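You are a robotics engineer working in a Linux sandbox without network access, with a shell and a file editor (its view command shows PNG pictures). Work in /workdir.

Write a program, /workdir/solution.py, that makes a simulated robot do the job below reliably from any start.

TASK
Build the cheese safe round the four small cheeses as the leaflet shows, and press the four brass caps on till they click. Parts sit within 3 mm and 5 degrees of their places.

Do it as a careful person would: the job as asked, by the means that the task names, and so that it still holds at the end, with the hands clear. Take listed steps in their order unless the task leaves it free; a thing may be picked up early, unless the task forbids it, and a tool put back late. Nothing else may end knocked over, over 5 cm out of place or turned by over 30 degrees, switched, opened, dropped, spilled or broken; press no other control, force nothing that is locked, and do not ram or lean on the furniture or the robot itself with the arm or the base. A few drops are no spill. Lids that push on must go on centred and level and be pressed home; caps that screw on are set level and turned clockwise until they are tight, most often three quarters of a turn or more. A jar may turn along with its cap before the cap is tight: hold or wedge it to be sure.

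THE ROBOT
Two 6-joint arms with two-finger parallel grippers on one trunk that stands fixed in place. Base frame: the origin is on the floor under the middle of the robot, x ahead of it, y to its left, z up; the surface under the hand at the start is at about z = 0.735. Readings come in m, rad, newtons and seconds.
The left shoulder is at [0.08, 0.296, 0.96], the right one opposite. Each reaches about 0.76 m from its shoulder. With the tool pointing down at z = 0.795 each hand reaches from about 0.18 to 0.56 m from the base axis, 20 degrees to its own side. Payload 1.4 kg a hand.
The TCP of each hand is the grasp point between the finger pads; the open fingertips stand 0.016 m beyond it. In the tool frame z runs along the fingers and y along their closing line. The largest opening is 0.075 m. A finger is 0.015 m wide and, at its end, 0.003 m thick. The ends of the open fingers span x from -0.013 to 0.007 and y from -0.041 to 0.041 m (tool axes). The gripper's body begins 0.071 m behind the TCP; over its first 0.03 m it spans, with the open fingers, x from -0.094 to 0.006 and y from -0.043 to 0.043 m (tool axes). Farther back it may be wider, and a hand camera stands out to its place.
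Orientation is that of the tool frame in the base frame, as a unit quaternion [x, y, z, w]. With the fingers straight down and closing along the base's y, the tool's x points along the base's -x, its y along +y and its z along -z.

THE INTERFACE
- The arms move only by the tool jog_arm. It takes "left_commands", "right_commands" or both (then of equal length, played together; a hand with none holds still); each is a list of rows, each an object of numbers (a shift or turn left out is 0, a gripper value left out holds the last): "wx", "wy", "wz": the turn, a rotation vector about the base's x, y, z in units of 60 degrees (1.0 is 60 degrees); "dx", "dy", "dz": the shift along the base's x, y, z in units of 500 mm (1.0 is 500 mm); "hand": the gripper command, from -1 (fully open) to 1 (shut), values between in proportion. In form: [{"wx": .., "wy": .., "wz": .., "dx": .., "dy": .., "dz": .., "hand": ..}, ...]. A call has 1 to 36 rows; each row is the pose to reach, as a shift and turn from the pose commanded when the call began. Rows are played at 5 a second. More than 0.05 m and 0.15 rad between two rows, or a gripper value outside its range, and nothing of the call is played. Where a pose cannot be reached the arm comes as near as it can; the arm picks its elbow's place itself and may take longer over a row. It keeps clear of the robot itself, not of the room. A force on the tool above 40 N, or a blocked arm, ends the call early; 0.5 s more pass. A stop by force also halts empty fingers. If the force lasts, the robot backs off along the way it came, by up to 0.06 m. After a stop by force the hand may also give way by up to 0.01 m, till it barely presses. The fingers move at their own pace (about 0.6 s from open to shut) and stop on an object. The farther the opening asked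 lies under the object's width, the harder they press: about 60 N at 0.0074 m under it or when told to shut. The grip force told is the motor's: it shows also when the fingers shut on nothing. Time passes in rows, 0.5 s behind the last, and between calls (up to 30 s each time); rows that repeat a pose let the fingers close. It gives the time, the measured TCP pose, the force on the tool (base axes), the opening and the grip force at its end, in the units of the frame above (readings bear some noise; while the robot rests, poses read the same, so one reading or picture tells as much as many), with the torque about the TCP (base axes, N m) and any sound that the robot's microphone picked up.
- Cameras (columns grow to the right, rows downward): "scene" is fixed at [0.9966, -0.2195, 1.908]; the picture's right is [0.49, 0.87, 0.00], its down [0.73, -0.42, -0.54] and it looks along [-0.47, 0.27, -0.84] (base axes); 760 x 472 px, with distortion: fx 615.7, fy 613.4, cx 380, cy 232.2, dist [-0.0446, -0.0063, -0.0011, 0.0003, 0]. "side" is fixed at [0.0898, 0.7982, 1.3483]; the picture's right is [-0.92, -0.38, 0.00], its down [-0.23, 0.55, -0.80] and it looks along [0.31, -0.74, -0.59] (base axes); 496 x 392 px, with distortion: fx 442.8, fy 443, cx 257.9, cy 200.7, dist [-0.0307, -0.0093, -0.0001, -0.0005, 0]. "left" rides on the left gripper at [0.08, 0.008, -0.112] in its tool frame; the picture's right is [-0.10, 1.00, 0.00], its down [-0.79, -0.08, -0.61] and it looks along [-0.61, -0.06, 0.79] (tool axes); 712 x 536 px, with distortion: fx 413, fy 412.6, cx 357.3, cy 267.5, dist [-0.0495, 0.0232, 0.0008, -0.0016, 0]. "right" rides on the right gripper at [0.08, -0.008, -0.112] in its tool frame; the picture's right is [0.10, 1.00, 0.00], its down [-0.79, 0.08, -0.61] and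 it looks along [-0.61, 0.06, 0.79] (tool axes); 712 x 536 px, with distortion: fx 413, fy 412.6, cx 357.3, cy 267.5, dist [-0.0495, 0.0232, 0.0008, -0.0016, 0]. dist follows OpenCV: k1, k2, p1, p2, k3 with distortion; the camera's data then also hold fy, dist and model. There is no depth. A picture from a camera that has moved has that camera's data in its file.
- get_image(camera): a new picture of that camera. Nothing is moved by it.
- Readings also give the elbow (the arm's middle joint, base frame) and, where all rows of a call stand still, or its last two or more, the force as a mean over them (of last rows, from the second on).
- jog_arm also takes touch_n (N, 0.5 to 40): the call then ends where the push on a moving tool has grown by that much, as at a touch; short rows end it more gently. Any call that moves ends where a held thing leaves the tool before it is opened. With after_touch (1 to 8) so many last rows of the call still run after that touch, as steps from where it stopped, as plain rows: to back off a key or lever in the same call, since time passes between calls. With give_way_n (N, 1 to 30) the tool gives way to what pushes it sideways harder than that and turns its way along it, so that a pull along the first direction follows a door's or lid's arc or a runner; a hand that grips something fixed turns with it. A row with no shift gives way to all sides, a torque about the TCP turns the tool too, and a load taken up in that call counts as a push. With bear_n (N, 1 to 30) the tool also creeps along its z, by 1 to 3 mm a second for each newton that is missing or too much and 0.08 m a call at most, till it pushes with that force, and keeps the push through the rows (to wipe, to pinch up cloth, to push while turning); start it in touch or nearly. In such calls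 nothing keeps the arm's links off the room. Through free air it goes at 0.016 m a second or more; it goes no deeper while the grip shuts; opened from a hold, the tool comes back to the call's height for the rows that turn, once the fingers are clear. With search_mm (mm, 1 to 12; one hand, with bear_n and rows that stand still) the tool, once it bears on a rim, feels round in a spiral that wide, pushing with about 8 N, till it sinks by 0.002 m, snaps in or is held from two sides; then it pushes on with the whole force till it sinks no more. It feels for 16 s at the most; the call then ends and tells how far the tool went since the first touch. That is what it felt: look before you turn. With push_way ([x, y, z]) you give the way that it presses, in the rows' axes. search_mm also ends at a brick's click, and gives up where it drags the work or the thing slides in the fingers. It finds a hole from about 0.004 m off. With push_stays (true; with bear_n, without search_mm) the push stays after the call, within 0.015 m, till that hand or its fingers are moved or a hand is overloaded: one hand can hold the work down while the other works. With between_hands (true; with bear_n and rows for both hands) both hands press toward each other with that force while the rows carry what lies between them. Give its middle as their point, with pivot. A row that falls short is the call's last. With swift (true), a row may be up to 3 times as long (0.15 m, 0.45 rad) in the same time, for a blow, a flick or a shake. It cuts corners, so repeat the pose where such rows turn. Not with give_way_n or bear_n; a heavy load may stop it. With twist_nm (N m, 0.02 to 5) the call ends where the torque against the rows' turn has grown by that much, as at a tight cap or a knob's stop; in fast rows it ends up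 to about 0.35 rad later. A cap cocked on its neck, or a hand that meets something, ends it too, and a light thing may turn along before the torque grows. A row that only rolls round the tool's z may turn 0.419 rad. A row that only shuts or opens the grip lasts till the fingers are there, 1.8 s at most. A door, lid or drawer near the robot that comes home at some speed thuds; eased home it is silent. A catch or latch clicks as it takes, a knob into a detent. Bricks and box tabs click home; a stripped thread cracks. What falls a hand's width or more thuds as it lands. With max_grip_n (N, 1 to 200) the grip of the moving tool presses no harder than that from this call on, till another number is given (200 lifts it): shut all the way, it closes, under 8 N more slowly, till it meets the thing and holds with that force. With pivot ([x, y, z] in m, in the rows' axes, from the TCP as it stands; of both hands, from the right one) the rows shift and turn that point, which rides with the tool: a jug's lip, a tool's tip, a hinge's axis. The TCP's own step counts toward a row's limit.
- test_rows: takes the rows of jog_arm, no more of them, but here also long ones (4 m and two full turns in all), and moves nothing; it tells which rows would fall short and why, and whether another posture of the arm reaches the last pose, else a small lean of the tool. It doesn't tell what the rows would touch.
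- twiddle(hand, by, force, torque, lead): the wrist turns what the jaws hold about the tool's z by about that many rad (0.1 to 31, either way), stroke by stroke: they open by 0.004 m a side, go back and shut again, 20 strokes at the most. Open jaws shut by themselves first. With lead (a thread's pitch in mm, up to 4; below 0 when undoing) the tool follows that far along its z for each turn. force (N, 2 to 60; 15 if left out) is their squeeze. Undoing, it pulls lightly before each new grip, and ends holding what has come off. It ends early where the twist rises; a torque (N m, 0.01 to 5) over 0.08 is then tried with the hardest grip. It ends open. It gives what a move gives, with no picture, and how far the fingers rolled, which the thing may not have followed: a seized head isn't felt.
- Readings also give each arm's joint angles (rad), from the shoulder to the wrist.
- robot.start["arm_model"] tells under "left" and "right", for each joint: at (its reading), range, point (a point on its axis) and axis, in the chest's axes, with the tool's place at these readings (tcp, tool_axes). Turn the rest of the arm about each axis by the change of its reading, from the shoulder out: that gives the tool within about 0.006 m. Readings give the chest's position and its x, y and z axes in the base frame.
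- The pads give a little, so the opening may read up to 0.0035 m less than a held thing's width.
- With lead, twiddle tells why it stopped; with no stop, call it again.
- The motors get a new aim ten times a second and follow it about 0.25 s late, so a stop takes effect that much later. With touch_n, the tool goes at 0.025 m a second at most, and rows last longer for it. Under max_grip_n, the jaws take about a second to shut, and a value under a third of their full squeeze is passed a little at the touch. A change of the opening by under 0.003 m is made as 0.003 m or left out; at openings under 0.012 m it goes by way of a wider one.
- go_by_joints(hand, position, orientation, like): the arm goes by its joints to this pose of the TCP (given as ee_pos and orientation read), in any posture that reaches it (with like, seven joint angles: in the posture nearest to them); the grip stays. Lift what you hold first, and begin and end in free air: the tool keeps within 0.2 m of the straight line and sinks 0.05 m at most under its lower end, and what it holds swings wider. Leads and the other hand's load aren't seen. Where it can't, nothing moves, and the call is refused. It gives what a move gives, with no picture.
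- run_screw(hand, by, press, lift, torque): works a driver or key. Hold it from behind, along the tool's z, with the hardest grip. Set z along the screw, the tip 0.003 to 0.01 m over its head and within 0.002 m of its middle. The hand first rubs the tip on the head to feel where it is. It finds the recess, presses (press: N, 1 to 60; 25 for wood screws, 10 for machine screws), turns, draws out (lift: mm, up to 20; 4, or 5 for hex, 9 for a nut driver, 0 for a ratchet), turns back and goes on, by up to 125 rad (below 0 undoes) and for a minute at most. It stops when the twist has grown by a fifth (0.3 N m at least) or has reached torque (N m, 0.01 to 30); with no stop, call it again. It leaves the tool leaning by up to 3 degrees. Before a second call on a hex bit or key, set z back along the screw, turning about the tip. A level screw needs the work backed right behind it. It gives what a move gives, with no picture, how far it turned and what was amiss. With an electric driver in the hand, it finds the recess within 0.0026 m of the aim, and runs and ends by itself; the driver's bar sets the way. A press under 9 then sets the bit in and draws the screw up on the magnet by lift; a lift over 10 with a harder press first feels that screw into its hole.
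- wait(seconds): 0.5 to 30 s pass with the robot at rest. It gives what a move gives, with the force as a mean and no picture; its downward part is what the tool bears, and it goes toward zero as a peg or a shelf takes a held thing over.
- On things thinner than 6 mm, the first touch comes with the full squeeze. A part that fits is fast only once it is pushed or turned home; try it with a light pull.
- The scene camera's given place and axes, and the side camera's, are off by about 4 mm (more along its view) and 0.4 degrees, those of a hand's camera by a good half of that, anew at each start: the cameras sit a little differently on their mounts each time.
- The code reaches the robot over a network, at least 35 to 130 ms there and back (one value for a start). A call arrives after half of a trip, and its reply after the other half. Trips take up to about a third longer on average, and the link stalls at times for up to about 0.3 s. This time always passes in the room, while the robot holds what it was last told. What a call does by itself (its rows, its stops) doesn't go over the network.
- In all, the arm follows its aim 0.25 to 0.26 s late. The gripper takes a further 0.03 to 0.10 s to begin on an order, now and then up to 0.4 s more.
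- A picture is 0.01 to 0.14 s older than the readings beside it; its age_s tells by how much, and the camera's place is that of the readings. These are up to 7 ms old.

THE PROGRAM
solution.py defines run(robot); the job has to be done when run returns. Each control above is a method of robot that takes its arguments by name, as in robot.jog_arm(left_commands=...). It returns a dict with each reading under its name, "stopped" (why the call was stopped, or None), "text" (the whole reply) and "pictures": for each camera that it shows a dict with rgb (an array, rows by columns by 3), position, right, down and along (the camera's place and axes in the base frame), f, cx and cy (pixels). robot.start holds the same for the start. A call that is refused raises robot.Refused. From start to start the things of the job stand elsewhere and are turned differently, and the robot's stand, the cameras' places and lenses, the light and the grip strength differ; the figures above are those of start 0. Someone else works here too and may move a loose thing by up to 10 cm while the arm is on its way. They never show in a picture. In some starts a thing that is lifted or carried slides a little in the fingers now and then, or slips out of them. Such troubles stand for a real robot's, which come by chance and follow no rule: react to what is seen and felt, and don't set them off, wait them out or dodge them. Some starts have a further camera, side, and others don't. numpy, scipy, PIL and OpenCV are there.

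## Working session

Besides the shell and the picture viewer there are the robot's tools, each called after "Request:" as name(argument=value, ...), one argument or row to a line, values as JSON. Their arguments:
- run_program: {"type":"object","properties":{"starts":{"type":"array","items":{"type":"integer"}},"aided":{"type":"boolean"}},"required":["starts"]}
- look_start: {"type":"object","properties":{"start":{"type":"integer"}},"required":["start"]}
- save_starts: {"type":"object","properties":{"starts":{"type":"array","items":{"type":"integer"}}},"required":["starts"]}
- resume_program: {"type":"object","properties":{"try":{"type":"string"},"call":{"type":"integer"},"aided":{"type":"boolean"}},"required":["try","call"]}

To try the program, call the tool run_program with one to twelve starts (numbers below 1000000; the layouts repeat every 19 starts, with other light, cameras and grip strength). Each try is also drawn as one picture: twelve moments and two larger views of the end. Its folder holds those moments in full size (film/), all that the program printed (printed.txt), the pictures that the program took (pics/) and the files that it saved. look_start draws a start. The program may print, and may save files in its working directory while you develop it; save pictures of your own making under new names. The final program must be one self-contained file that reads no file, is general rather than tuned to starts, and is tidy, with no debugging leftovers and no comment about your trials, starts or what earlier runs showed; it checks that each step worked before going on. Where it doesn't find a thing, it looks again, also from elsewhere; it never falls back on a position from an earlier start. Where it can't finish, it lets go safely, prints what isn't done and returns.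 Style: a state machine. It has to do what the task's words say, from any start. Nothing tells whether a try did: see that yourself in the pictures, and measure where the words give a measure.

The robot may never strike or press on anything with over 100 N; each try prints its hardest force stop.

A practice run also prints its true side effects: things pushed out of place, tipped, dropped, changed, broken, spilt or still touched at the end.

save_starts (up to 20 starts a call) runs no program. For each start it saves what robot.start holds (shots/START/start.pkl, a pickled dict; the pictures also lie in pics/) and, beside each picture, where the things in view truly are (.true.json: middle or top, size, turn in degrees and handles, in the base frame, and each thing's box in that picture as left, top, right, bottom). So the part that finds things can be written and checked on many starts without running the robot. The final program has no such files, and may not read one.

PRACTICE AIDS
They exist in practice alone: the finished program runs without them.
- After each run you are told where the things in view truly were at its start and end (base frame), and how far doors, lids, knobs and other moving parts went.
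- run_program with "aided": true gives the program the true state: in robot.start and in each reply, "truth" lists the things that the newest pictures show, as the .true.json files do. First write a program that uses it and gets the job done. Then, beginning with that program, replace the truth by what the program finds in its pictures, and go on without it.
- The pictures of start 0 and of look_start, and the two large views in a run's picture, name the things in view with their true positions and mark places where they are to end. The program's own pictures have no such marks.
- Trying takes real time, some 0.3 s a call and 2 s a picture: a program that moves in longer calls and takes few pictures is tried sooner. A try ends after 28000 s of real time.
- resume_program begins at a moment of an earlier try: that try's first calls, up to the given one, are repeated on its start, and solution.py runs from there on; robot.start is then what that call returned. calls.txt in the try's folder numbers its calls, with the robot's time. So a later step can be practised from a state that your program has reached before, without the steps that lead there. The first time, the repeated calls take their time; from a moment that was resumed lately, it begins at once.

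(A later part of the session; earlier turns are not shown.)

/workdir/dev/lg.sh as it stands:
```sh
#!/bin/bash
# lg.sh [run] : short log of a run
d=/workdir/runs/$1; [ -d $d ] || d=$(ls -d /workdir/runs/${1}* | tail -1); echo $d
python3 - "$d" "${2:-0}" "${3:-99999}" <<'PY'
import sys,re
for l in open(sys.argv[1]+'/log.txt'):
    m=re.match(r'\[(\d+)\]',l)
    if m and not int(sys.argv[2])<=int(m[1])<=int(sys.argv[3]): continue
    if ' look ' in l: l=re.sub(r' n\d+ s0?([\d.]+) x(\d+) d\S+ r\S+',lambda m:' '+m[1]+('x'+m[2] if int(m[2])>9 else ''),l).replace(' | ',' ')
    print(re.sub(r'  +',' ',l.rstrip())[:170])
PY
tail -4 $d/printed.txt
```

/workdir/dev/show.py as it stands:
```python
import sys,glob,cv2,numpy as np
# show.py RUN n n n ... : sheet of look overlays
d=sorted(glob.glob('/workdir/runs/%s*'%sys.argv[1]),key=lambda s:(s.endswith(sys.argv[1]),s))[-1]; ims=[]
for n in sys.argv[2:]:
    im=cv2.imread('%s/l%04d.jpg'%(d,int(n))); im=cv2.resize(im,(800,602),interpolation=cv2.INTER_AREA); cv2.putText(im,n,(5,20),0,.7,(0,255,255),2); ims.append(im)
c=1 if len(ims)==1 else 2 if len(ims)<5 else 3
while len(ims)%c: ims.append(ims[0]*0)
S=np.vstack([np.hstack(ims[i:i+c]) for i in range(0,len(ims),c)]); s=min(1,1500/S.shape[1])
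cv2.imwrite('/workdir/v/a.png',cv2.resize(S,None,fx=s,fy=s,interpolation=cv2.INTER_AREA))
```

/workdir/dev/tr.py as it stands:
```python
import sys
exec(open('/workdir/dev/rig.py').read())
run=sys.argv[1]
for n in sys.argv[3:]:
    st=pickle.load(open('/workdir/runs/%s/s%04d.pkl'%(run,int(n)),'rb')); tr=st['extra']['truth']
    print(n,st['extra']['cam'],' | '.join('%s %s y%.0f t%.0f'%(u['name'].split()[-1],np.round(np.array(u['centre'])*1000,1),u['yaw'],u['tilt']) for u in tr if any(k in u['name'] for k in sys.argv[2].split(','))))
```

View /workdir/v/a.png

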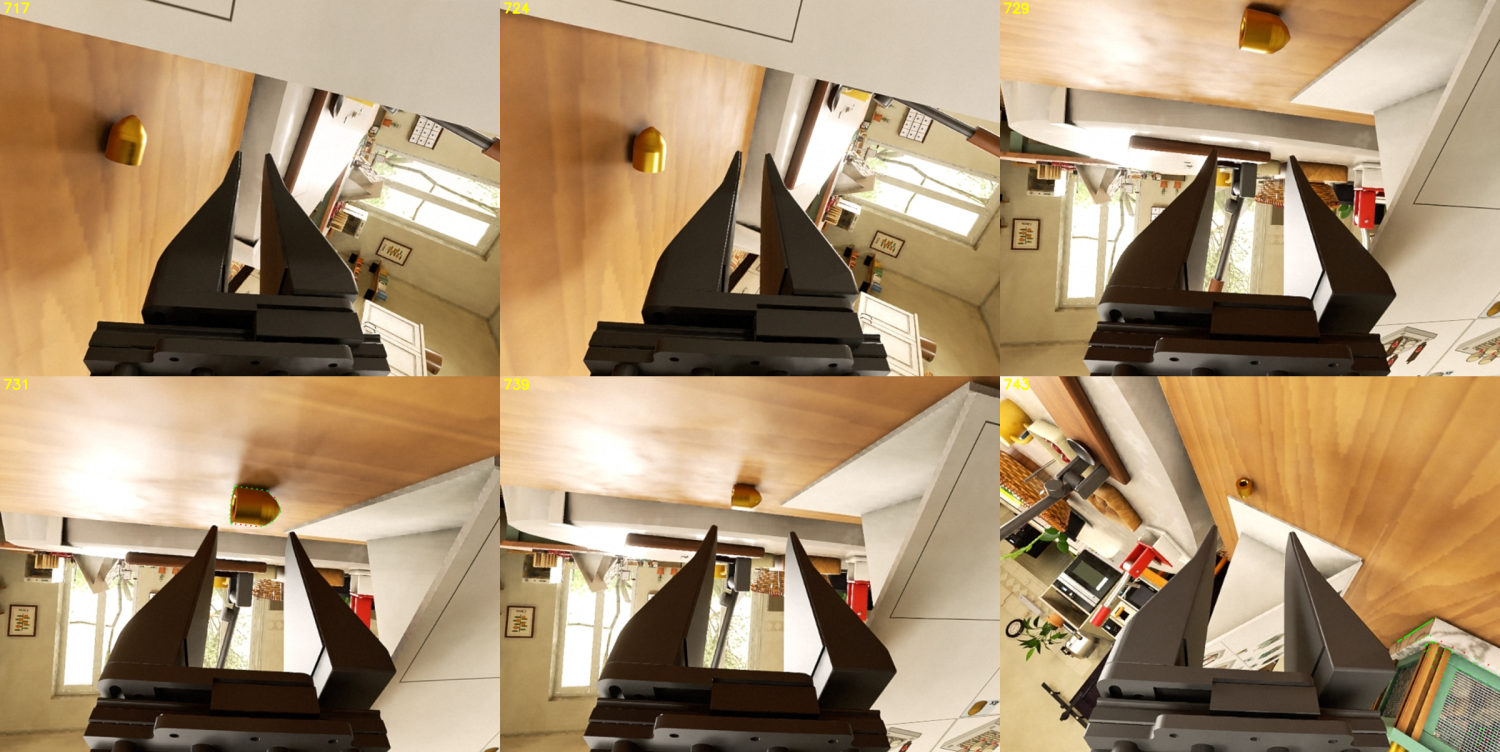

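```bash
cd /workdir; grep -n "move cap\|TROUBLE\|grasp miss\|found cap\|in hand\|rake\b\|raked" runs/038_start75/log.txt | awk -F'[][]' '$2>600' | cut -c1-200 | head -120
```

```text
778:[604] move cap left 2.9 [0.49 0.46 0.74] Place tilt 13 85 [0.41 0.1  0.89] [-11.92   1.86   9.78] 0.005
782:[607]   found cap [0.52 0.44 0.74] 0.9
789:[611]   found cap [0.52 0.45 0.74] 1.04
792:[611] move cap left 2.4 [0.52 0.45 0.74] Place tilt 44 45 [0.55 0.11 0.89] [-7.81 -0.   15.36] 0.005
803:[620]   found cap [0.5  0.44 0.75] 0.92
807:[622]   found cap [0.5  0.47 0.74] 1.07
813:[626]   found cap [0.71 0.44 0.74] 1.02
817:[628]   found cap [0.74 0.45 0.74] 0.98
829:[638]   found cap [0.77 0.49 0.74] 0.93
837:[644]   found cap [0.48 0.49 0.74] 1.15
843:[648]   found cap [0.47 0.46 0.74] 0.99
849:[652]   found cap [0.72 0.44 0.74] 1.01
857:[658]   found cap [0.67 0.46 0.74] 0.93
861:[660]   found cap [0.73 0.45 0.75] 0.99
869:[666]   found cap [0.79 0.48 0.74] 0.92
873:[668]   found cap [0.67 0.45 0.74] 0.89
877:[670]   found cap [0.73 0.44 0.74] 1.07
883:[674]   found cap [0.75 0.44 0.74] 0.82
891:[680]   found cap [0.73 0.44 0.74] 1.12
894:[680] move cap left 3.2 [0.75 0.44 0.74] Place tilt 50 40 [0.41 0.1  0.88] [-7.22 -0.   15.89] 0.005
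899:[689] grasp miss [ 0.57 -1.51  3.18] opening 0.0 38.2
900:[689] TROUBLE missed the cap
903:[692] move cap left 3.2 [0.75 0.44 0.74] Place tilt 50 40 [0.41 0.1  0.88] [-7.22 -0.   15.89] 0.005
910:[697]   found cap [0.64 0.46 0.74] 0.88
914:[699]   found cap [0.72 0.45 0.74] 1.27
918:[701]   found cap [0.76 0.44 0.74] 0.99
922:[703]   found cap [0.62 0.45 0.74] 0.86
936:[715]   found cap [0.29 0.46 0.74] 1.13
940:[717]   found cap [0.24 0.45 0.74] 1.3
944:[719]   found cap [0.23 0.47 0.74] 1.25
948:[721]   found cap [0.22 0.48 0.74] 1.17
952:[723]   found cap [0.27 0.49 0.74] 1.22
956:[725]   found cap [0.27 0.51 0.74] 1.11
960:[727]   found cap [0.22 0.47 0.74] 1.17
963:[727] move cap left 2.4 [0.22 0.46 0.74] Place tilt 33 60 [0.41 0.1  0.88] [-11.44  -1.62  13.5 ] 0.005
967:[730]   found cap [0.25 0.43 0.74] 1.11
972:[732]   found cap [0.22 0.44 0.74] 1.08
978:[736]   found cap [0.4  0.48 0.74] 0.95
982:[738]   found cap [0.42 0.5  0.74] 1.13
986:[740]   found cap [0.36 0.47 0.74] 0.98
990:[742]   found cap [0.6  0.54 0.74] 1.15
994:[744]   found cap [0.44 0.44 0.74] 1.02
1000:[748]   found cap [0.54 0.46 0.74] 0.95
1006:[752]   found cap [0.41 0.43 0.74] 0.88
1010:[754]   found cap [0.27 0.44 0.74] 1.0
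1014:[756]   found cap [0.24 0.45 0.74] 1.12
1017:[756] move cap left 2.6 [0.23 0.46 0.74] Place tilt 13 85 [ 0.42 -0.04  0.88] [-11.92   1.86   9.78] 0.005
1022:[763] grasp miss [-0.5   0.49  0.02] opening 0.0 38.1
1023:[763] TROUBLE missed the cap
1026:[765] move cap right 2.5 [ 0.32 -0.11  0.74] Place tilt 50 40 [ 0.42 -0.04  0.88] [-7.22 -0.   15.89] 0.005
1030:[768]   found cap [ 0.32 -0.11  0.74] 1.33
1034:[772] grasp miss [0.02 1.26 0.85] opening 16.8 50.6
1036:[774] in hand [ 1.38  0.17 -0.77  0.91 -0.01  0.61]
1071:[801] grasp miss [-0.96  0.68 -1.25] opening 16.3 50.0
1077:[807] move cap left 1.8 [0.23 0.46 0.74] Place tilt 18 70 [0.41 0.1  0.88] [-8.46  0.   12.08] 0.005
1081:[810]   found cap [0.23 0.46 0.74] 1.18
1086:[812]   found cap [0.46 0.48 0.74] 1.13
1090:[814]   found cap [0.47 0.47 0.74] 0.96
1094:[816]   found cap [0.48 0.47 0.74] 0.89
1098:[818]   found cap [0.71 0.43 0.74] 1.16
1102:[820]   found cap [0.48 0.43 0.74] 0.96
1110:[826]   found cap [0.4  0.5  0.74] 0.86
1114:[828]   found cap [0.32 0.44 0.75] 1.16
1118:[830]   found cap [0.27 0.44 0.74] 1.13
1122:[832]   found cap [0.27 0.47 0.74] 1.14
1126:[834]   found cap [0.29 0.49 0.74] 1.1
1130:[836]   found cap [0.24 0.47 0.74] 1.23
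1134:[838]   found cap [0.22 0.49 0.74] 1.05
1138:[840]   found cap [0.22 0.49 0.74] 1.25
1142:[842]   found cap [0.25 0.4  0.74] 1.1
1146:[844]   found cap [0.25 0.44 0.74] 1.06
1150:[846]   found cap [0.27 0.44 0.74] 1.05
1154:[848]   found cap [0.23 0.51 0.74] 1.2
1158:[850]   found cap [0.22 0.52 0.74] 1.26
1161:[850] move cap left 2.2 [0.21 0.51 0.75] Place tilt 17 75 [0.41 0.1  0.88] [-8.69  0.   11.33] 0.005
1165:[853]   found cap [0.21 0.46 0.74] 1.19
1170:[855]   found cap [0.23 0.49 0.74] 1.22
1173:[855] move cap left 2.3 [0.22 0.48 0.75] Place tilt 31 60 [0.55 0.11 0.89] [-7.94  0.   13.5 ] 0.005
1178:[862] grasp miss [-0.51  0.09 -0.54] opening 0.0 38.3
1179:[862] TROUBLE missed the cap
1182:[865] move cap left 2.2 [0.22 0.48 0.75] Place tilt 25 70 [0.55 0.11 0.89] [-11.95  -1.76  12.08] 0.005
1186:[868]   found cap [0.24 0.43 0.74] 1.14
1191:[870]   found cap [0.25 0.46 0.74] 1.09
1195:[872]   found cap [0.24 0.48 0.74] 1.12
1199:[874]   found cap [0.4  0.44 0.74] 1.02
1203:[876]   found cap [0.25 0.47 0.74] 1.09
1206:[876] move cap left 2.3 [0.25 0.47 0.74] Place tilt 24 70 [0.55 0.11 0.88] [-11.95  -1.76  12.08] 0.005
1210:[879]   found cap [0.24 0.45 0.74] 1.28
1214:[879] move cap left 2.2 [0.23 0.44 0.74] Place tilt 25 70 [0.55 0.11 0.88] [-11.95   1.76  12.08] 0.005
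1219:[886] grasp miss [-0.01 -0.92 -0.24] opening 0.0 38.7
1220:[886] TROUBLE missed the cap
1223:[888] move cap left 2.6 [0.23 0.45 0.74] Place tilt 20 75 [0.55 0.11 0.88] [-12.05  -1.81  11.33] 0.005
1227:[891]   found cap [0.24 0.4  0.74] 1.21
1231:[891] move cap left 2.8 [0.23 0.39 0.75] Place tilt 34 60 [0.41 0.1  0.88] [-11.44   1.62  13.5 ] 0.005
1235:[894]   found cap [0.25 0.29 0.74] 0.94
1240:[896]   found cap [0.24 0.36 0.74] 1.05
1244:[898]   found cap [0.23 0.4  0.74] 1.17
1248:[900]   found cap [0.33 0.53 0.74] 0.97
1252:[902]   found cap [0.28 0.5  0.74] 1.16
1256:[904]   found cap [0.27 0.51 0.74] 1.2
1260:[906]   found cap [0.27 0.52 0.74] 1.15
1264:[908]   found cap [0.33 0.5  0.74] 0.95
1268:[910]   found cap [0.46 0.44 0.74] 0.97
1272:[912]   found cap [0.46 0.44 0.74] 0.78
1275:[912] move cap left 3.3 [0.46 0.45 0.74] Place tilt 39 55 [0.41 0.1  0.88] [-12.16  -1.53  14.16] 0.005
1280:[919] grasp miss [-0.36 -1.37 -0.06] opening 0.0 38.6
1281:[919] TROUBLE missed the cap
1284:[921] move cap left 4.7 [0.47 0.46 0.75] Place tilt 44 50 [0.55 0.11 0.88] [-11.79   1.43  14.79] 0.005
1288:[924]   found cap [0.65 0.54 0.74] 0.92
1293:[926]   found cap [0.65 0.54 0.75] 0.78
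1296:[926] move cap right 5.6 [ 0.64 -0.03  0.74] Place tilt 49 40 [0.41 0.1  0.88] [-7.22 -0.   15.89] 0.005
1300:[929]   found cap [ 0.64 -0.04  0.74] 1.38
1304:[935] grasp miss [0.81 1.77 0.82] opening 16.8 49.9
1306:[937] in hand [ 1.26  0.35 -1.02  1.24  1.44 -0.27]
1345:[983] grasp miss [-1.01 -0.67  0.66] opening 16.3 49.7
1351:[989] move cap left 4.8 [0.64 0.55 0.75] Station tilt 39 37 [ 0.36 -0.25  0.74] [-12.16  -2.41   4.18] 0.001
1355:[992]   found cap [0.73 0.46 0.74] 1.01
1360:[994]   found cap [0.75 0.44 0.74] 0.96
1364:[996]   found cap [0.72 0.51 0.74] 0.93
1368:[998]   found cap [0.7  0.47 0.74] 0.93
```

```bash
cd /workdir; grep -n "found cap\|again cap" runs/038_start75/log.txt | awk -F'[][]' '$2<600' | cut -c1-100 | head -70;  grep -n "move cap\|TROUBLE\|grasp miss" runs/038_start75/log.txt | awk -F'[][]' '$2>990' | cut -c1-200; python3 dev/show.py 038_start75 607 622 680 727 756 850
```

```text
13:[0]   found cap [ 0.64 -0.04  0.75] 1.38
14:[0]   found cap [ 0.62 -0.25  0.74] 1.38
15:[0]   found cap [ 0.32 -0.11  0.74] 1.27
16:[0]   found cap [0.49 0.47 0.74] 0.97
24:[0]   again cap [ 0.32 -0.11  0.74]
29:[0]   found cap [ 0.32 -0.12  0.74] 1.36
37:[10]   again cap [ 0.32 -0.12  0.74]
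38:[10]   found cap [ 0.31 -0.12  0.74] 1.18
43:[14]   again cap [ 0.64 -0.04  0.75]
44:[14]   again cap [ 0.61 -0.25  0.74]
45:[14]   found cap [ 0.61 -0.25  0.74] 1.42
46:[14]   found cap [ 0.64 -0.04  0.74] 1.27
49:[16]   again cap [ 0.31 -0.12  0.74]
50:[16]   found cap [ 0.32 -0.12  0.74] 1.15
53:[18]   again cap [0.49 0.47 0.74]
62:[26]   found cap [0.31 0.48 0.74] 0.96
65:[28]   again cap [0.31 0.48 0.74]
66:[28]   found cap [0.4  0.5  0.75] 0.94
69:[30]   again cap [0.4  0.5  0.75]
70:[30]   found cap [0.42 0.54 0.74] 1.15
73:[32]   again cap [0.42 0.54 0.74]
74:[32]   found cap [0.44 0.43 0.74] 0.95
77:[34]   again cap [0.44 0.43 0.74]
78:[34]   found cap [0.5  0.47 0.74] 1.15
731:[566]   again cap [ 0.62 -0.25  0.74]
732:[566]   found cap [ 0.62 -0.25  0.74] 1.47
1397:[1014] move cap left 2.6 [0.67 0.49 0.74] Place tilt 45 45 [0.55 0.11 0.88] [-7.81 -0.   15.36] 0.005
1429:[1031] move cap left 2.4 [0.48 0.48 0.74] Place tilt 42 50 [0.55 0.11 0.88] [-8.29 -0.   14.79] 0.005
1434:[1038] grasp miss [-0.85  0.7  -0.68] opening 0.0 36.5
1435:[1038] TROUBLE missed the cap
1438:[1040] move cap left 2.9 [0.49 0.47 0.75] Place tilt 48 45 [0.55 0.11 0.88] [-11.32  -1.32  15.36] 0.005
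1456:[1049] move cap left 2.0 [0.22 0.37 0.74] Place tilt 22 70 [0.55 0.11 0.88] [-8.46  0.   12.08] 0.005
1538:[1092] move cap left 4.0 [0.28 0.51 0.74] Station tilt 19 20 [ 0.39 -0.15  0.74] [-9.14  0.53 12.03] 0.001
1543:[1100] grasp miss [-0.91  0.27 -1.07] opening 0.0 38.4
1544:[1100] TROUBLE missed the cap
1547:[1102] move cap left 4.8 [0.28 0.51 0.74] Station tilt 24 25 [ 0.37 -0.21  0.74] [-9.1   1.3  12.57] 0.001
1557:[1107] move cap left 8.9 [0.25 0.37 0.74] NoneType tilt 20 STROKE [ 11.65 -43.47   0.  ] bank 9.846551939834235
1593:[1124] move cap left 3.0 [0.21 0.11 0.74] Place tilt 32 60 [0.55 0.11 0.88] [-7.94  0.   13.5 ] 0.005
1598:[1132] grasp miss [-1.1  -0.52 -0.41] opening 0.0 38.9
1599:[1132] TROUBLE missed the cap
1602:[1134] move cap left 2.2 [0.21 0.12 0.74] Place tilt 31 60 [0.55 0.11 0.88] [-7.94  0.   13.5 ] 0.005
1628:[1147] move cap left 3.0 [0.21 0.11 0.74] Place tilt 34 60 [0.55 0.11 0.88] [-11.44  -1.62  13.5 ] 0.005
1648:[1156] move cap right 5.7 [ 0.74 -0.23  0.74] Station tilt 50 50 [ 0.43 -0.12  0.74] [-7.22  6.89 12.  ] 0.001
1653:[1165] grasp miss [ 1.95  1.56 -0.01] opening 23.3 50.1
1667:[1176] move cap left 3.2 [ 0.43 -0.12  0.74] Place tilt 16 70 [0.55 0.11 0.88] [-8.46  0.   12.08] 0.005
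1672:[1187] grasp miss [-2.49 -0.76  1.51] opening 16.8 50.2
1726:[1227] grasp miss [-0.13 -0.13 -1.26] opening 16.3 49.9
```

View /workdir/v/a.png

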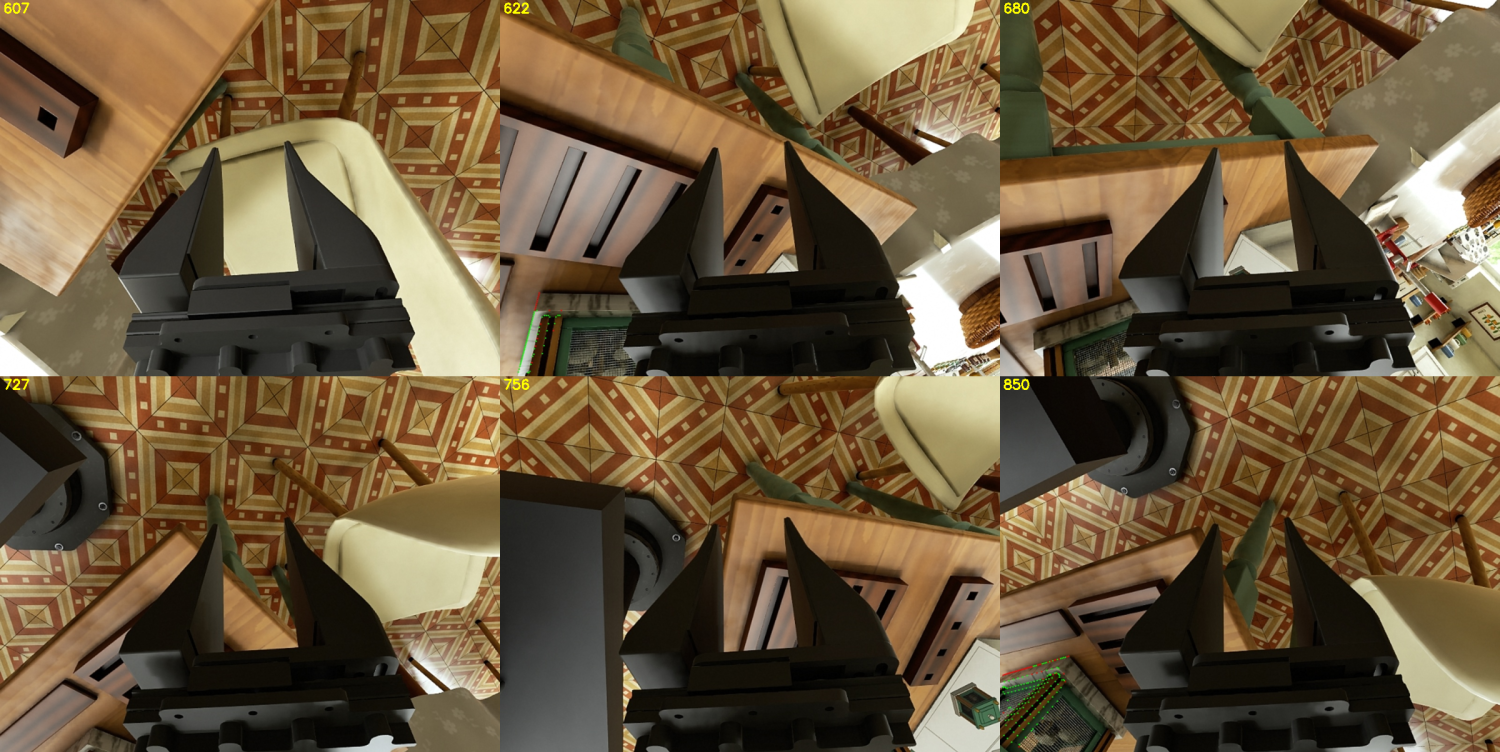

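```bash
cd /workdir; cat src/45_seek.py; cat src/25_parts.py
```

```text
# ---------------------------------------------------------------- seeking a thing anywhere on the table

PALE, MINT, GOLD, WALNUT, STRIPED = range(5)
TABLE_TOP = np.array([(0.205, -0.56), (0.88, 0.56)])


def spots(xs, ys, zs):
    return np.array(list(itertools.product(*map(np.atleast_1d, (xs, ys, zs)))), float)


def fence(half_x, half_y, z):
    """Spots round a rectangle."""
    share = np.array([-0.7, 0, 0.7])
    return np.vstack([spots((-half_x, half_x), share * half_y, z), spots(share * half_x, (-half_y, half_y), z)])


def hoop(radius, z):
    return circle(radius, z, ANY, count=8)[:, AT] / MM


def hollowness(picture, T):
    """For a cap at T in the camera's axes: 1 if its hole faces the camera and is dark, -1 if it should be and isn't."""
    hole, rim = (np.percentile(pick(picture.rgb, picture.project(apply(T, hoop(r, 0) * MM))[None])[..., 0], 25) for r in (2, 6.8))
    facing = np.clip(unit(T[:3, 3]) @ T[:3, 2] / 0.3 - 0.7, 0, 1)
    return facing * np.clip((0.75 - hole / (rim + 1)) / 0.2, -1, 1)


class Clue:
    """One way for a thing to lie on the table, and the colours that it shows then.
    Marks are (spots in mm, tint, weight): with a negative weight the tint should end before those spots."""

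    def __init__(self, shape, step, yaws, marks, rest=np.eye(4), loose=(0.7, 0.2), least=0.3, worth=0.0):
        self.shape, self.step, self.rest, self.loose = shape, step * MM, rest, loose
        self.least, self.worth = least, worth       # the score that a seed needs, and the merit that a find needs
        self.yaws = np.array(yaws) * DEG
        self.marks = [(P * MM, tint, weight) for P, tint, weight in marks]

    def doubt(self, T, sideways, yaw):
        """The covariance of a pose that lies this way, give or take mm and degrees on the table."""
        A = adjoint(inv(T) @ pose(None, apply(T, self.shape.middle)))
        return A @ spread(np.array([sideways, sideways, self.loose[0]]), np.array([self.loose[1], self.loose[1], yaw])) @ A.T

    def seeds(self, picture, eye, unexplained, area):
        """The likeliest poses, each with its score."""
        xs, ys = (np.arange(a, b, self.step) for a, b in area.T)
        grid = spots(xs, ys, TABLE)
        seen = apply(inv(eye), grid).astype(np.float32)
        shown = picture.shows(seen, -30)
        if not shown.any():
            return []
        grid, seen = grid[shown], seen[shown]
        scores = np.zeros((len(self.yaws), len(grid)))
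        for P, tint, weight in self.marks:
            image = np.where(unexplained, picture.tints[tint], np.float32(0.3))
            image[[0, -1]] = image[:, [0, -1]] = 0.3
            for score, yaw in zip(scores, self.yaws):
                uv = picture.project((P @ rz(yaw).T @ eye[:3, :3]).astype(np.float32)[:, None] + seen)
                score += weight * np.hstack([pick(image, part) for part in np.array_split(uv, 1 + len(grid) // 30000, 1)]).mean(0)
        best, found = scores.max(0), []
        while len(found) < 8 and best.max() > self.least:
            k = best.argmax()
            found.append((best[k], pose(rz(self.yaws[scores[:, k].argmax()]), grid[k]) @ self.rest))
            best[np.linalg.norm(grid - grid[k], axis=1) < 3.5 * self.step] = 0
        return found


def all_clues():
    card = np.vstack([spots(149 * t, (-180, -60, 60, 180), 5 + 257 * t) for t in (0.1, 0.5, 0.9)])
    beside_card = np.vstack([spots(149 * t, (-240, 240), 5 + 257 * t) for t in (0.1, 0.5, 0.9)])
    pins, rails, square = (-78, -26, 26, 78), (-75, -25, 25, 75), range(0, 90, 10)
    return {
        "leaflet": [Clue(SHAPES["leaflet"], 14, range(-36, 37, 6), [
            (card, PALE, 0.6), (spots((15, 170), (-190, 0, 190), 3), PALE, 0.4), (beside_card, PALE, -0.3),
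            (fence(118, 235, 0) + (95, 0, 0), PALE, -0.5)], least=0.25, worth=1.0)],
        "base": [Clue(SHAPES["base"], 9, square, [(fence(76, 76, 28), PALE, 0.6), (spots((-40, 0, 40), (-40, 0, 40), 21), PALE, 0.4),
                                                  (fence(112, 112, 14), PALE, -0.8)])],
        "roof": [Clue(SHAPES["roof"], 9, square, [(fence(74, 74, PLATE), MINT, 0.6), (fence(38, 38, 23), MINT, 0.4),
                                                  (fence(102, 102, 5), MINT, -0.8)])],
        "holder": [Clue(row_shape("holder"), 6, range(-30, 31, 6), [
            (spots(rails, (-52, -20, 20, 52), 109), MINT, 0.6), (spots(rails, (-53, 53), (50, 85)), MINT, 0.4),
            (spots(rails, (-75, 75), 112), MINT, -0.35), (spots((-97, 97), (-40, 0, 40), 112), MINT, -0.35)], least=0.2)],
        "stand": [Clue(row_shape("stand"), 6, range(48, 133, 7), [
            (spots(pins, 0, (136, 142, 148)), GOLD, 0.5), (spots(pins, 0, (50, 80, 110)), GOLD, 0.2), (fence(99, 21, 14), WALNUT, 0.5),
            (spots((-104, -52, 0, 52, 104), 0, 146), GOLD, -0.3), (fence(122, 44, 4), WALNUT, -0.4)], least=0.15)],
        "rack": [Clue(SHAPES["rack"], 7, square, [(spots((-42, -20, 20, 42), (-42, -20, 20, 42), 9), STRIPED, 1),
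                                                  (fence(72, 72, 5), STRIPED, -1)], least=0.2)],
        "cheese": [Clue(SHAPES["cheese"], 5, [0], [(hoop(11, 24), PALE, 1), (hoop(36, 17), PALE, -0.8)], shift(0, 0, 0.005), (4, 10), 0.45)],
        "cap": [Clue(SHAPES["bare cap"], 3, [0], [(hoop(5.5, 9), GOLD, 1), (hoop(22, 9), GOLD, -1)], rest, (1, 2), 0.45, 0.75)
                for rest in (pose(ry(np.pi / 2), (-0.011, 0, 0.009)), np.eye(4))]}


CLUES = all_clues()


# ---------------------------------------------------------------- the kit
# Sizes are in mm. Each part's origin is the middle of its foot, with z up as it stands in the safe.

SOCKET, RING, RECESS, BASE_TOP, SHOULDER, POST_TOP, DECK, PLATE = 70, 30, 7, 28, 15, 125, 9, 11


def carried(E, T):
    """Edge samples moved by a pose."""
    return np.c_[apply(T, E[:, AT]), (E[:, 3:CUE].reshape(-1, 3) @ T[:3, :3].T).reshape(-1, 9), E[:, CUE]]


def all_round(edges, turns=(0, 1, 2, 3)):
    """Edge samples repeated at quarter turns about z."""
    return [carried(np.vstack(edges), pose(rz(k * np.pi / 2))) for k in turns]


def base_shape():
    slab = Solid(np.array([(*(c * r), z) for c in CORNERS for r, z in ((88, 0), (90, 2.6), (90, 27.8), (89.8, BASE_TOP))]) * MM)
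    sockets = [oblong(6.35, 6.35, BASE_TOP, WHITE, at=SOCKET * c, hole=True, pitch=2.5) for c in CORNERS]
    brim = line((90, -90, 27), (90, 90, 27), -UP, (1, 0, 0), DARK, 12)
    return Shape([box(90, 90, (0, BASE_TOP - RECESS))]
                 + [box(90, (56.5 * s, 90 * s), (0, BASE_TOP)) for s in (1, -1)]
                 + [box((56.5 * s, 90 * s), 90, (0, BASE_TOP)) for s in (1, -1)],
                 [oblong(56.5, 56.5, BASE_TOP, LIGHT, hole=True, pitch=7)] + sockets + all_round([brim]), [(slab, WHITE)])


def rack_shape():
    middles = np.arange(-5, 6) * 10.4
    slats = np.vstack([line((-55, y, DECK), (55, y, DECK), (0, -1, 0), UP, LIGHT if y < 55 else ANY, 9) for y in middles + 3.5])
    slats = slats[np.abs(np.linalg.norm(np.abs(slats[:, :2]) / MM - RING, axis=1) - 23) > 5]
    ends = [line((55.6, y - 3, DECK), (55.6, y + 3, DECK), (-1, 0, 0), UP, ANY)[:1] for y in middles]
    out = circle(1 / MM, 0, BRASS, count=20)[:, AT]
    rings = [samples((out * r + (RING, RING, z)) * MM, np.cross(UP, out), out * (22.9 - r) + UP * (11.5 - z), out * side, BRASS)
             for r, z, side in ((23.8, DECK, 1), (22, 14, 1), (22, DECK, -1), (23.8, 14, -1))]
    peg = drum((7, DECK), (7, 46), (4.5, 49), sides=16)
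    return Shape([box(55.5, 55.5, (0, DECK)), peg], all_round([slats] + ends, (0, 2)) + all_round(rings))


def cheese_shape(cue):
    body = drum((18.3, 0), (20.5, 8), (20.5, 18), (18.3, 26), sides=20)
    return Shape([body], [circle(18.2, 26, ANY, count=16)], [(body, cue)], rough=0.7)


def post_shape():
    out, edges = (1, 0, 0), [line((11, 11, SHOULDER), (11, 11, POST_TOP), (-1, -1, 0), (0, 0, 0), ANY, 8)]
    for s in (1, -1):
        edges += [line((11, 3.2 * s, SHOULDER), (11, 3.2 * s, POST_TOP), (0, s, 0), out, LIGHT, 8),
                  line((11, 3.2 * s, POST_TOP), (11, 11 * s, POST_TOP), (-1, 0, 0), UP, ANY),
                  line((11, 3.2 * s, POST_TOP), (6, 3.2 * s, POST_TOP), (0, s, 0), UP, ANY),
                  line((11, 3.2 * s, SHOULDER), (11, 11 * s, SHOULDER), UP, out, ANY, 2.5)]
    pin = drum((3.9, POST_TOP), (3.9, 145.6), (1.8, 148), sides=16)
    return Shape([box(11, 11, (SHOULDER, POST_TOP)), box(6, 6, (0, SHOULDER)), pin], all_round(edges), [(pin, BRASS)])


def panel_shape():
    half, tip, top, edges = 58.25, 63.5, 109, []
    pane = np.array([(46.3, 6, 13.5), (46.3, 6, 96), (-46.3, 6, 96), (-46.3, 6, 13.5)])
    for s in (1, -1):
        face, end, back = np.array([0, s, 0]), np.array([1, 0, 0]), (0, -s, 0)
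        edges += [line((0, 6 * s, top), (half, 6 * s, top), back, UP, GREEN, 7),
                  line((half, 6 * s, top), (half, 2 * s, top), -end, UP, GREEN),
                  line((0, 6 * s, 0), (half, 6 * s, 0), UP, face, GREEN, 7)]
        for x, y in ((half, 6 * s), (tip, 2.55 * s)):
            edges += [line((x, y, 5), (x, y, top - 5), *sides, GREEN, 11) for sides in ((back, end), (-end, face))]
    edges += [line(a, b, np.cross((0, 1, 0), b - a), (0, 1, 0), GREEN, 9) for a, b in zip(pane, np.roll(pane, -1, 0))]
    bars = [box(half, 6, (0, 13)), box(half, 6, (96, top))]
    bars += [box((a * s, b * s), thick, (0, top)) for s in (1, -1) for a, b, thick in ((46.3, half, 6), (half, tip, 2.55))]
    return Shape(bars + [box(half, 0.2, (0, top))], all_round(edges, (0, 2)), painted=bars)


def roof_shape():
    hip = Solid(np.array([(*(c * r), z) for c in CORNERS for r, z in ((56, PLATE), (45.1, 23))]) * MM)
    knob = drum((10, 31), (13, 35), (13, 44), (11.5, 47), (6, 49), sides=20)
    holes = [circle(5.1, PLATE, LIGHT, at=SOCKET * c, hole=True, count=12) for c in CORNERS]
    ridges = [line((r, -r, z), (r, r, z), inward, facing, ANY, 16) for r, z, inward, facing in
              ((86, PLATE, -UP, (1, 0, 0)), (56, PLATE, UP, unit((1, 0, 0.2))), (45.1, 23, (-1, 0, 0), unit((1, 0, 0.2))))]
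    plate = box(86, 86, (0, PLATE))
    return Shape([plate, hip, drum((8, 23), (8, 31)), knob], all_round(ridges) + holes, [(plate, GLOSSY), (knob, ANY)])


def cap_shape(hole):
    body = drum((9, 0), (9, 15.4), (6.2, 20), (1, 24), sides=20)
    return Shape([body], [circle(4.9, 0, ANY, hole=True, count=10, facing=-0.3 * UP)] * hole, [(body, SHINY)])


def leaflet_shape():
    """The card leans back from its lower edge, which runs along y."""
    corners = np.array([(0, 210, 5), (0, -210, 5), (149, -210, 262), (149, 210, 262)])
    card = Solid(np.vstack([corners, corners + (3, 0, -2)]) * MM)
    foot = box((0, 190), 210, (0, 3))
    struts = Solid(np.vstack([card.corners, foot.corners]) * (1, 0.5, 1))
    edges = [line(corners[k], corners[(k + 1) % 4], corners.mean(0) - corners[k], (0, 0, 0), ANY, 14) for k in (1, 2, 3)]
    return Shape([card, foot, struts], edges + [oblong(95, 210, 3, WHITE, at=(95, 0), pitch=10)], rough=1.5)


def slab_shape(half_x, half_y, height):
    body = box(half_x, half_y, (0, height))
    return Shape([body], [], [(body, DARK)])


SHAPES = {"base": base_shape(), "roof": roof_shape(), "panel": panel_shape(), "rack": rack_shape(), "post": post_shape(),
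          "cheese": cheese_shape(WHITE), "shaded cheese": cheese_shape(ANY), "cap": cap_shape(True), "bare cap": cap_shape(False),
          "leaflet": leaflet_shape(), "stand": slab_shape(104, 25, 21), "holder": slab_shape(96, 75, 18)}
ROWS = {"stand": ("post", [shift(k * 0.052, 0, 0.006) for k in (-1.5, -0.5, 0.5, 1.5)]),
        "holder": ("panel", [pose(rz(np.pi / 2), (k * 0.05, 0, 0.0045)) for k in (-1.5, -0.5, 0.5, 1.5)])}


def joined(shape, parts):
    """One shape from a shape and the (pose, shape) parts that stand in it."""
    def moving(T, solid):
        return Solid(apply(T, solid.corners))

    parts = [(np.eye(4), shape), *parts]
    return Shape([moving(T, s) for T, part in parts for s in part.solids], [carried(part.edges, T) for T, part in parts],
                 [(moving(T, s), cue) for T, part in parts for s, cue in part.rims],
                 painted=[moving(T, s) for T, part in parts for s in part.painted])


def row_shape(kind):
    """A stand or holder with its four parts in it."""
    return joined(SHAPES[kind], [(T, SHAPES[ROWS[kind][0]]) for T in ROWS[kind][1]])
```

```bash
cd /workdir; dev/lg.sh 038_start71 405 450 | cut -c1-200; sed -n 418,426p runs/038_start71/calls.txt | cut -c1-250; ls runs/038_start71/l04[0-4]*; python3 dev/tr.py 038_start71 panel 416 419 421 425 426 427 428 429 430
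```

```text
/workdir/runs/038_start71
[406] look right 0.3s base0 .69 panel3 .81 base0 .69 base0 .89
[406] offset [ 1.23 -0.22 2.24 0.63 -0.51 -0.3 ] ERR 0.0 0.2 -0.3 yaw -0.3 tilt 0.8/0.0
[407] look left 0.1s base0 .80x14 panel3 .94
[407] offset [ 1.8 0.25 1.64 0.48 -0.46 -0.35] ERR 0.6 0.9 -0.9 yaw -0.4 tilt 0.7/0.0
[407] == release
[409] == inspect
[410] look right 0.2s base0 .90 panel3 .94
[410] offset [ 1.11 -0.03 0.11 0.29 -0.16 -0.45] ERR 0.3 -0.2 0.6 yaw 0.6 tilt 0.3/0.0
[411] look left 0.2s base0 .86 panel3 .98
[411] offset [ 1.33 0.26 -0.37 0.18 0.05 -0.41] ERR 0.7 0.1 0.1 yaw 0.6 tilt 0.2/0.0
[411] == choose
[411] move panel left 0.2 [0.39 0.39 0.74] Place tilt 10 11 [0.43 0.22 0.77] [ 0. 0. 107.] 0.0
[411] == reach
[414] look left 0.1s panel2 .97
[414] reach True True 0.0 0.0
[414] == grasp
[416] look left 0.0s panel2 .97
[419] grasp miss [-0.69 0.6 -0.24] opening 11.2 50.3
[421] look left 0.1s panel2 .98
[421] in hand [ 1.05 0.31 -0.34 0.4 -0.02 -0.33]
[421] == reconsider
[421] reconsider Place [0.43 0.22 0.77] 1 0.0
[421] == carry
[422] TROUBLE stopped in row 4 (left hand): the held thing left the tool; the commanded pose is now the measured one
[422] == recover
[424] == survey
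[426] look left 0.1s base0 .86x10
[426] == survey
[428] look left 0.1s base0 .80
[428] == survey
[430] look left 0.1s base0 .86
[430] == survey
[432] look left 0.1s
[432] == survey
[434] look left 0.1s base0 .85
[434] == survey
[436] look left 0.0s
[436] == survey
[438] look left 0.0s
[438] == survey
[440] look left 0.0s
[440] == survey
[442] look left 0.1s base0 .92
[442] == survey
[444] look left 0.0s
[444] == survey
[446] look left 0.1s base0 .88
[446] == survey
[448] look left 0.1s base0 .82
[448] == survey
[450] look left 0.1s base0 .85x12
[450] == survey
T 422 stopped in row 4 (left hand): the held thing left the tool; 
Not done: 1 x panel, 1 x roof, 4 x cap
1227 calls 365 s cpu
418 816.2 s jog_arm
419 817.6 s jog_arm
420 819.6 s jog_arm
421 819.7 s get_image
422 821.2 s jog_arm
423 822.1 s go_by_joints
424 823.5 s jog_arm
425 828.8 s jog_arm
426 828.9 s get_image
runs/038_start71/l0400.jpg
runs/038_start71/l0406.jpg
runs/038_start71/l0407.jpg
runs/038_start71/l0410.jpg
runs/038_start71/l0411.jpg
runs/038_start71/l0414.jpg
runs/038_start71/l0416.jpg
runs/038_start71/l0421.jpg
runs/038_start71/l0426.jpg
runs/038_start71/l0428.jpg
runs/038_start71/l0430.jpg
runs/038_start71/l0432.jpg
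runs/038_start71/l0434.jpg
runs/038_start71/l0436.jpg
runs/038_start71/l0438.jpg
runs/038_start71/l0440.jpg
runs/038_start71/l0442.jpg
runs/038_start71/l0444.jpg
runs/038_start71/l0446.jpg
runs/038_start71/l0448.jpg
416 left panel [350. 153. 817.] y87 t0 | panel [490. 145. 817.] y-93 t0 | panel [389. 387. 794.] y-90 t0 | panel [417.  79. 817.] y176 t0Traceback (most recent call last):
  File "/workdir/dev/tr.py", line 5, in <module>
    st=pickle.load(open('/workdir/runs/%s/s%04d.pkl'%(run,int(n)),'rb')); tr=st['extra']['truth']
                   ~~~~^^^^^^^^^^^^^^^^^^^^^^^^^^^^^^^^^^^^^^^^^^^^^^^^
FileNotFoundError: [Errno 2] No such file or directory: '/workdir/runs/038_start71/s0419.pkl'
```

View /workdir/runs/038_start71/film.png

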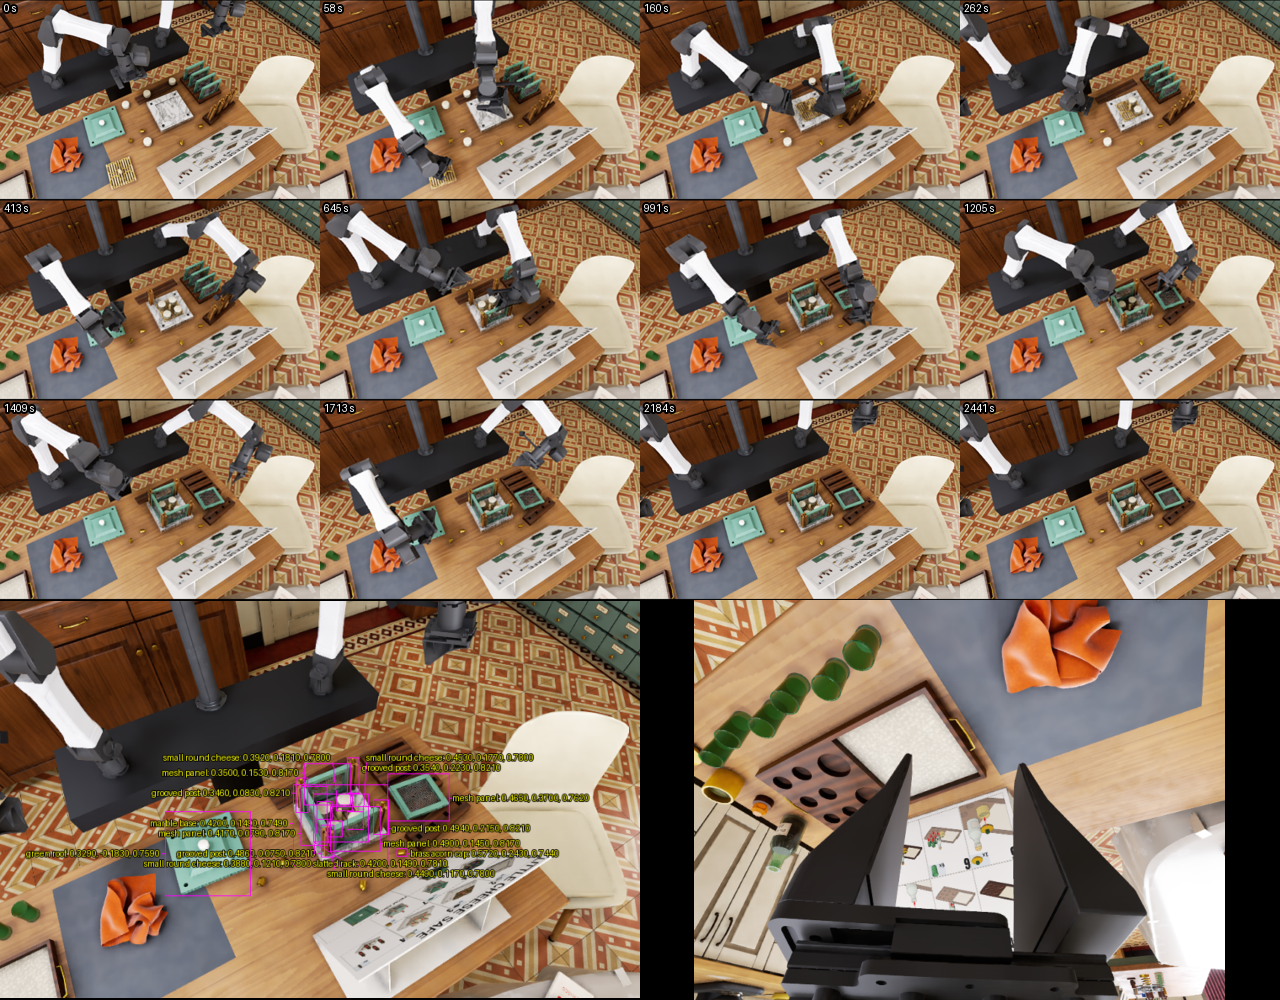

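```bash
cd /workdir; for d in runs/0*_start*; do [ -f $d/log.txt ] || continue; n=$(grep -c "move " $d/log.txt); [ $n -gt 8 ] || continue; s=$(awk '/ move /{k=$3; m++} /left the tool/{printf "%s#%d%s ", k, m, $1}' $d/log.txt); echo "$(basename $d) moves=$n $s"; done
```

```text
022_start0 moves=13 
022_start10 moves=12 panel#12[409] 
023_start0 moves=16 
023_start1 moves=18 
023_start10 moves=19 
023_start2 moves=16 cheese#3[128] 
026_start22 moves=25 roof#14[490] 
026_start23 moves=18 
026_start24 moves=19 
026_start25 moves=19 
026_start27 moves=16 
026_start30 moves=19 
026_start32 moves=30 
026_start34 moves=15 
026_start35 moves=20 
026_start36 moves=22 
035_start38 moves=19 
035_start39 moves=23 
035_start40 moves=13 rack#2[44] 
035_start41 moves=32 
035_start45 moves=13 
035_start46 moves=17 
035_start47 moves=21 
035_start48 moves=25 
035_start55 moves=11 
035_start56 moves=18 
038_start59 moves=21 
038_start60 moves=20 
038_start64 moves=26 
038_start65 moves=26 
038_start66 moves=21 
038_start69 moves=23 cheese#6[168] 
038_start71 moves=13 panel#13[422] 
038_start74 moves=21 
038_start75 moves=48 cheese#4[144] 
```

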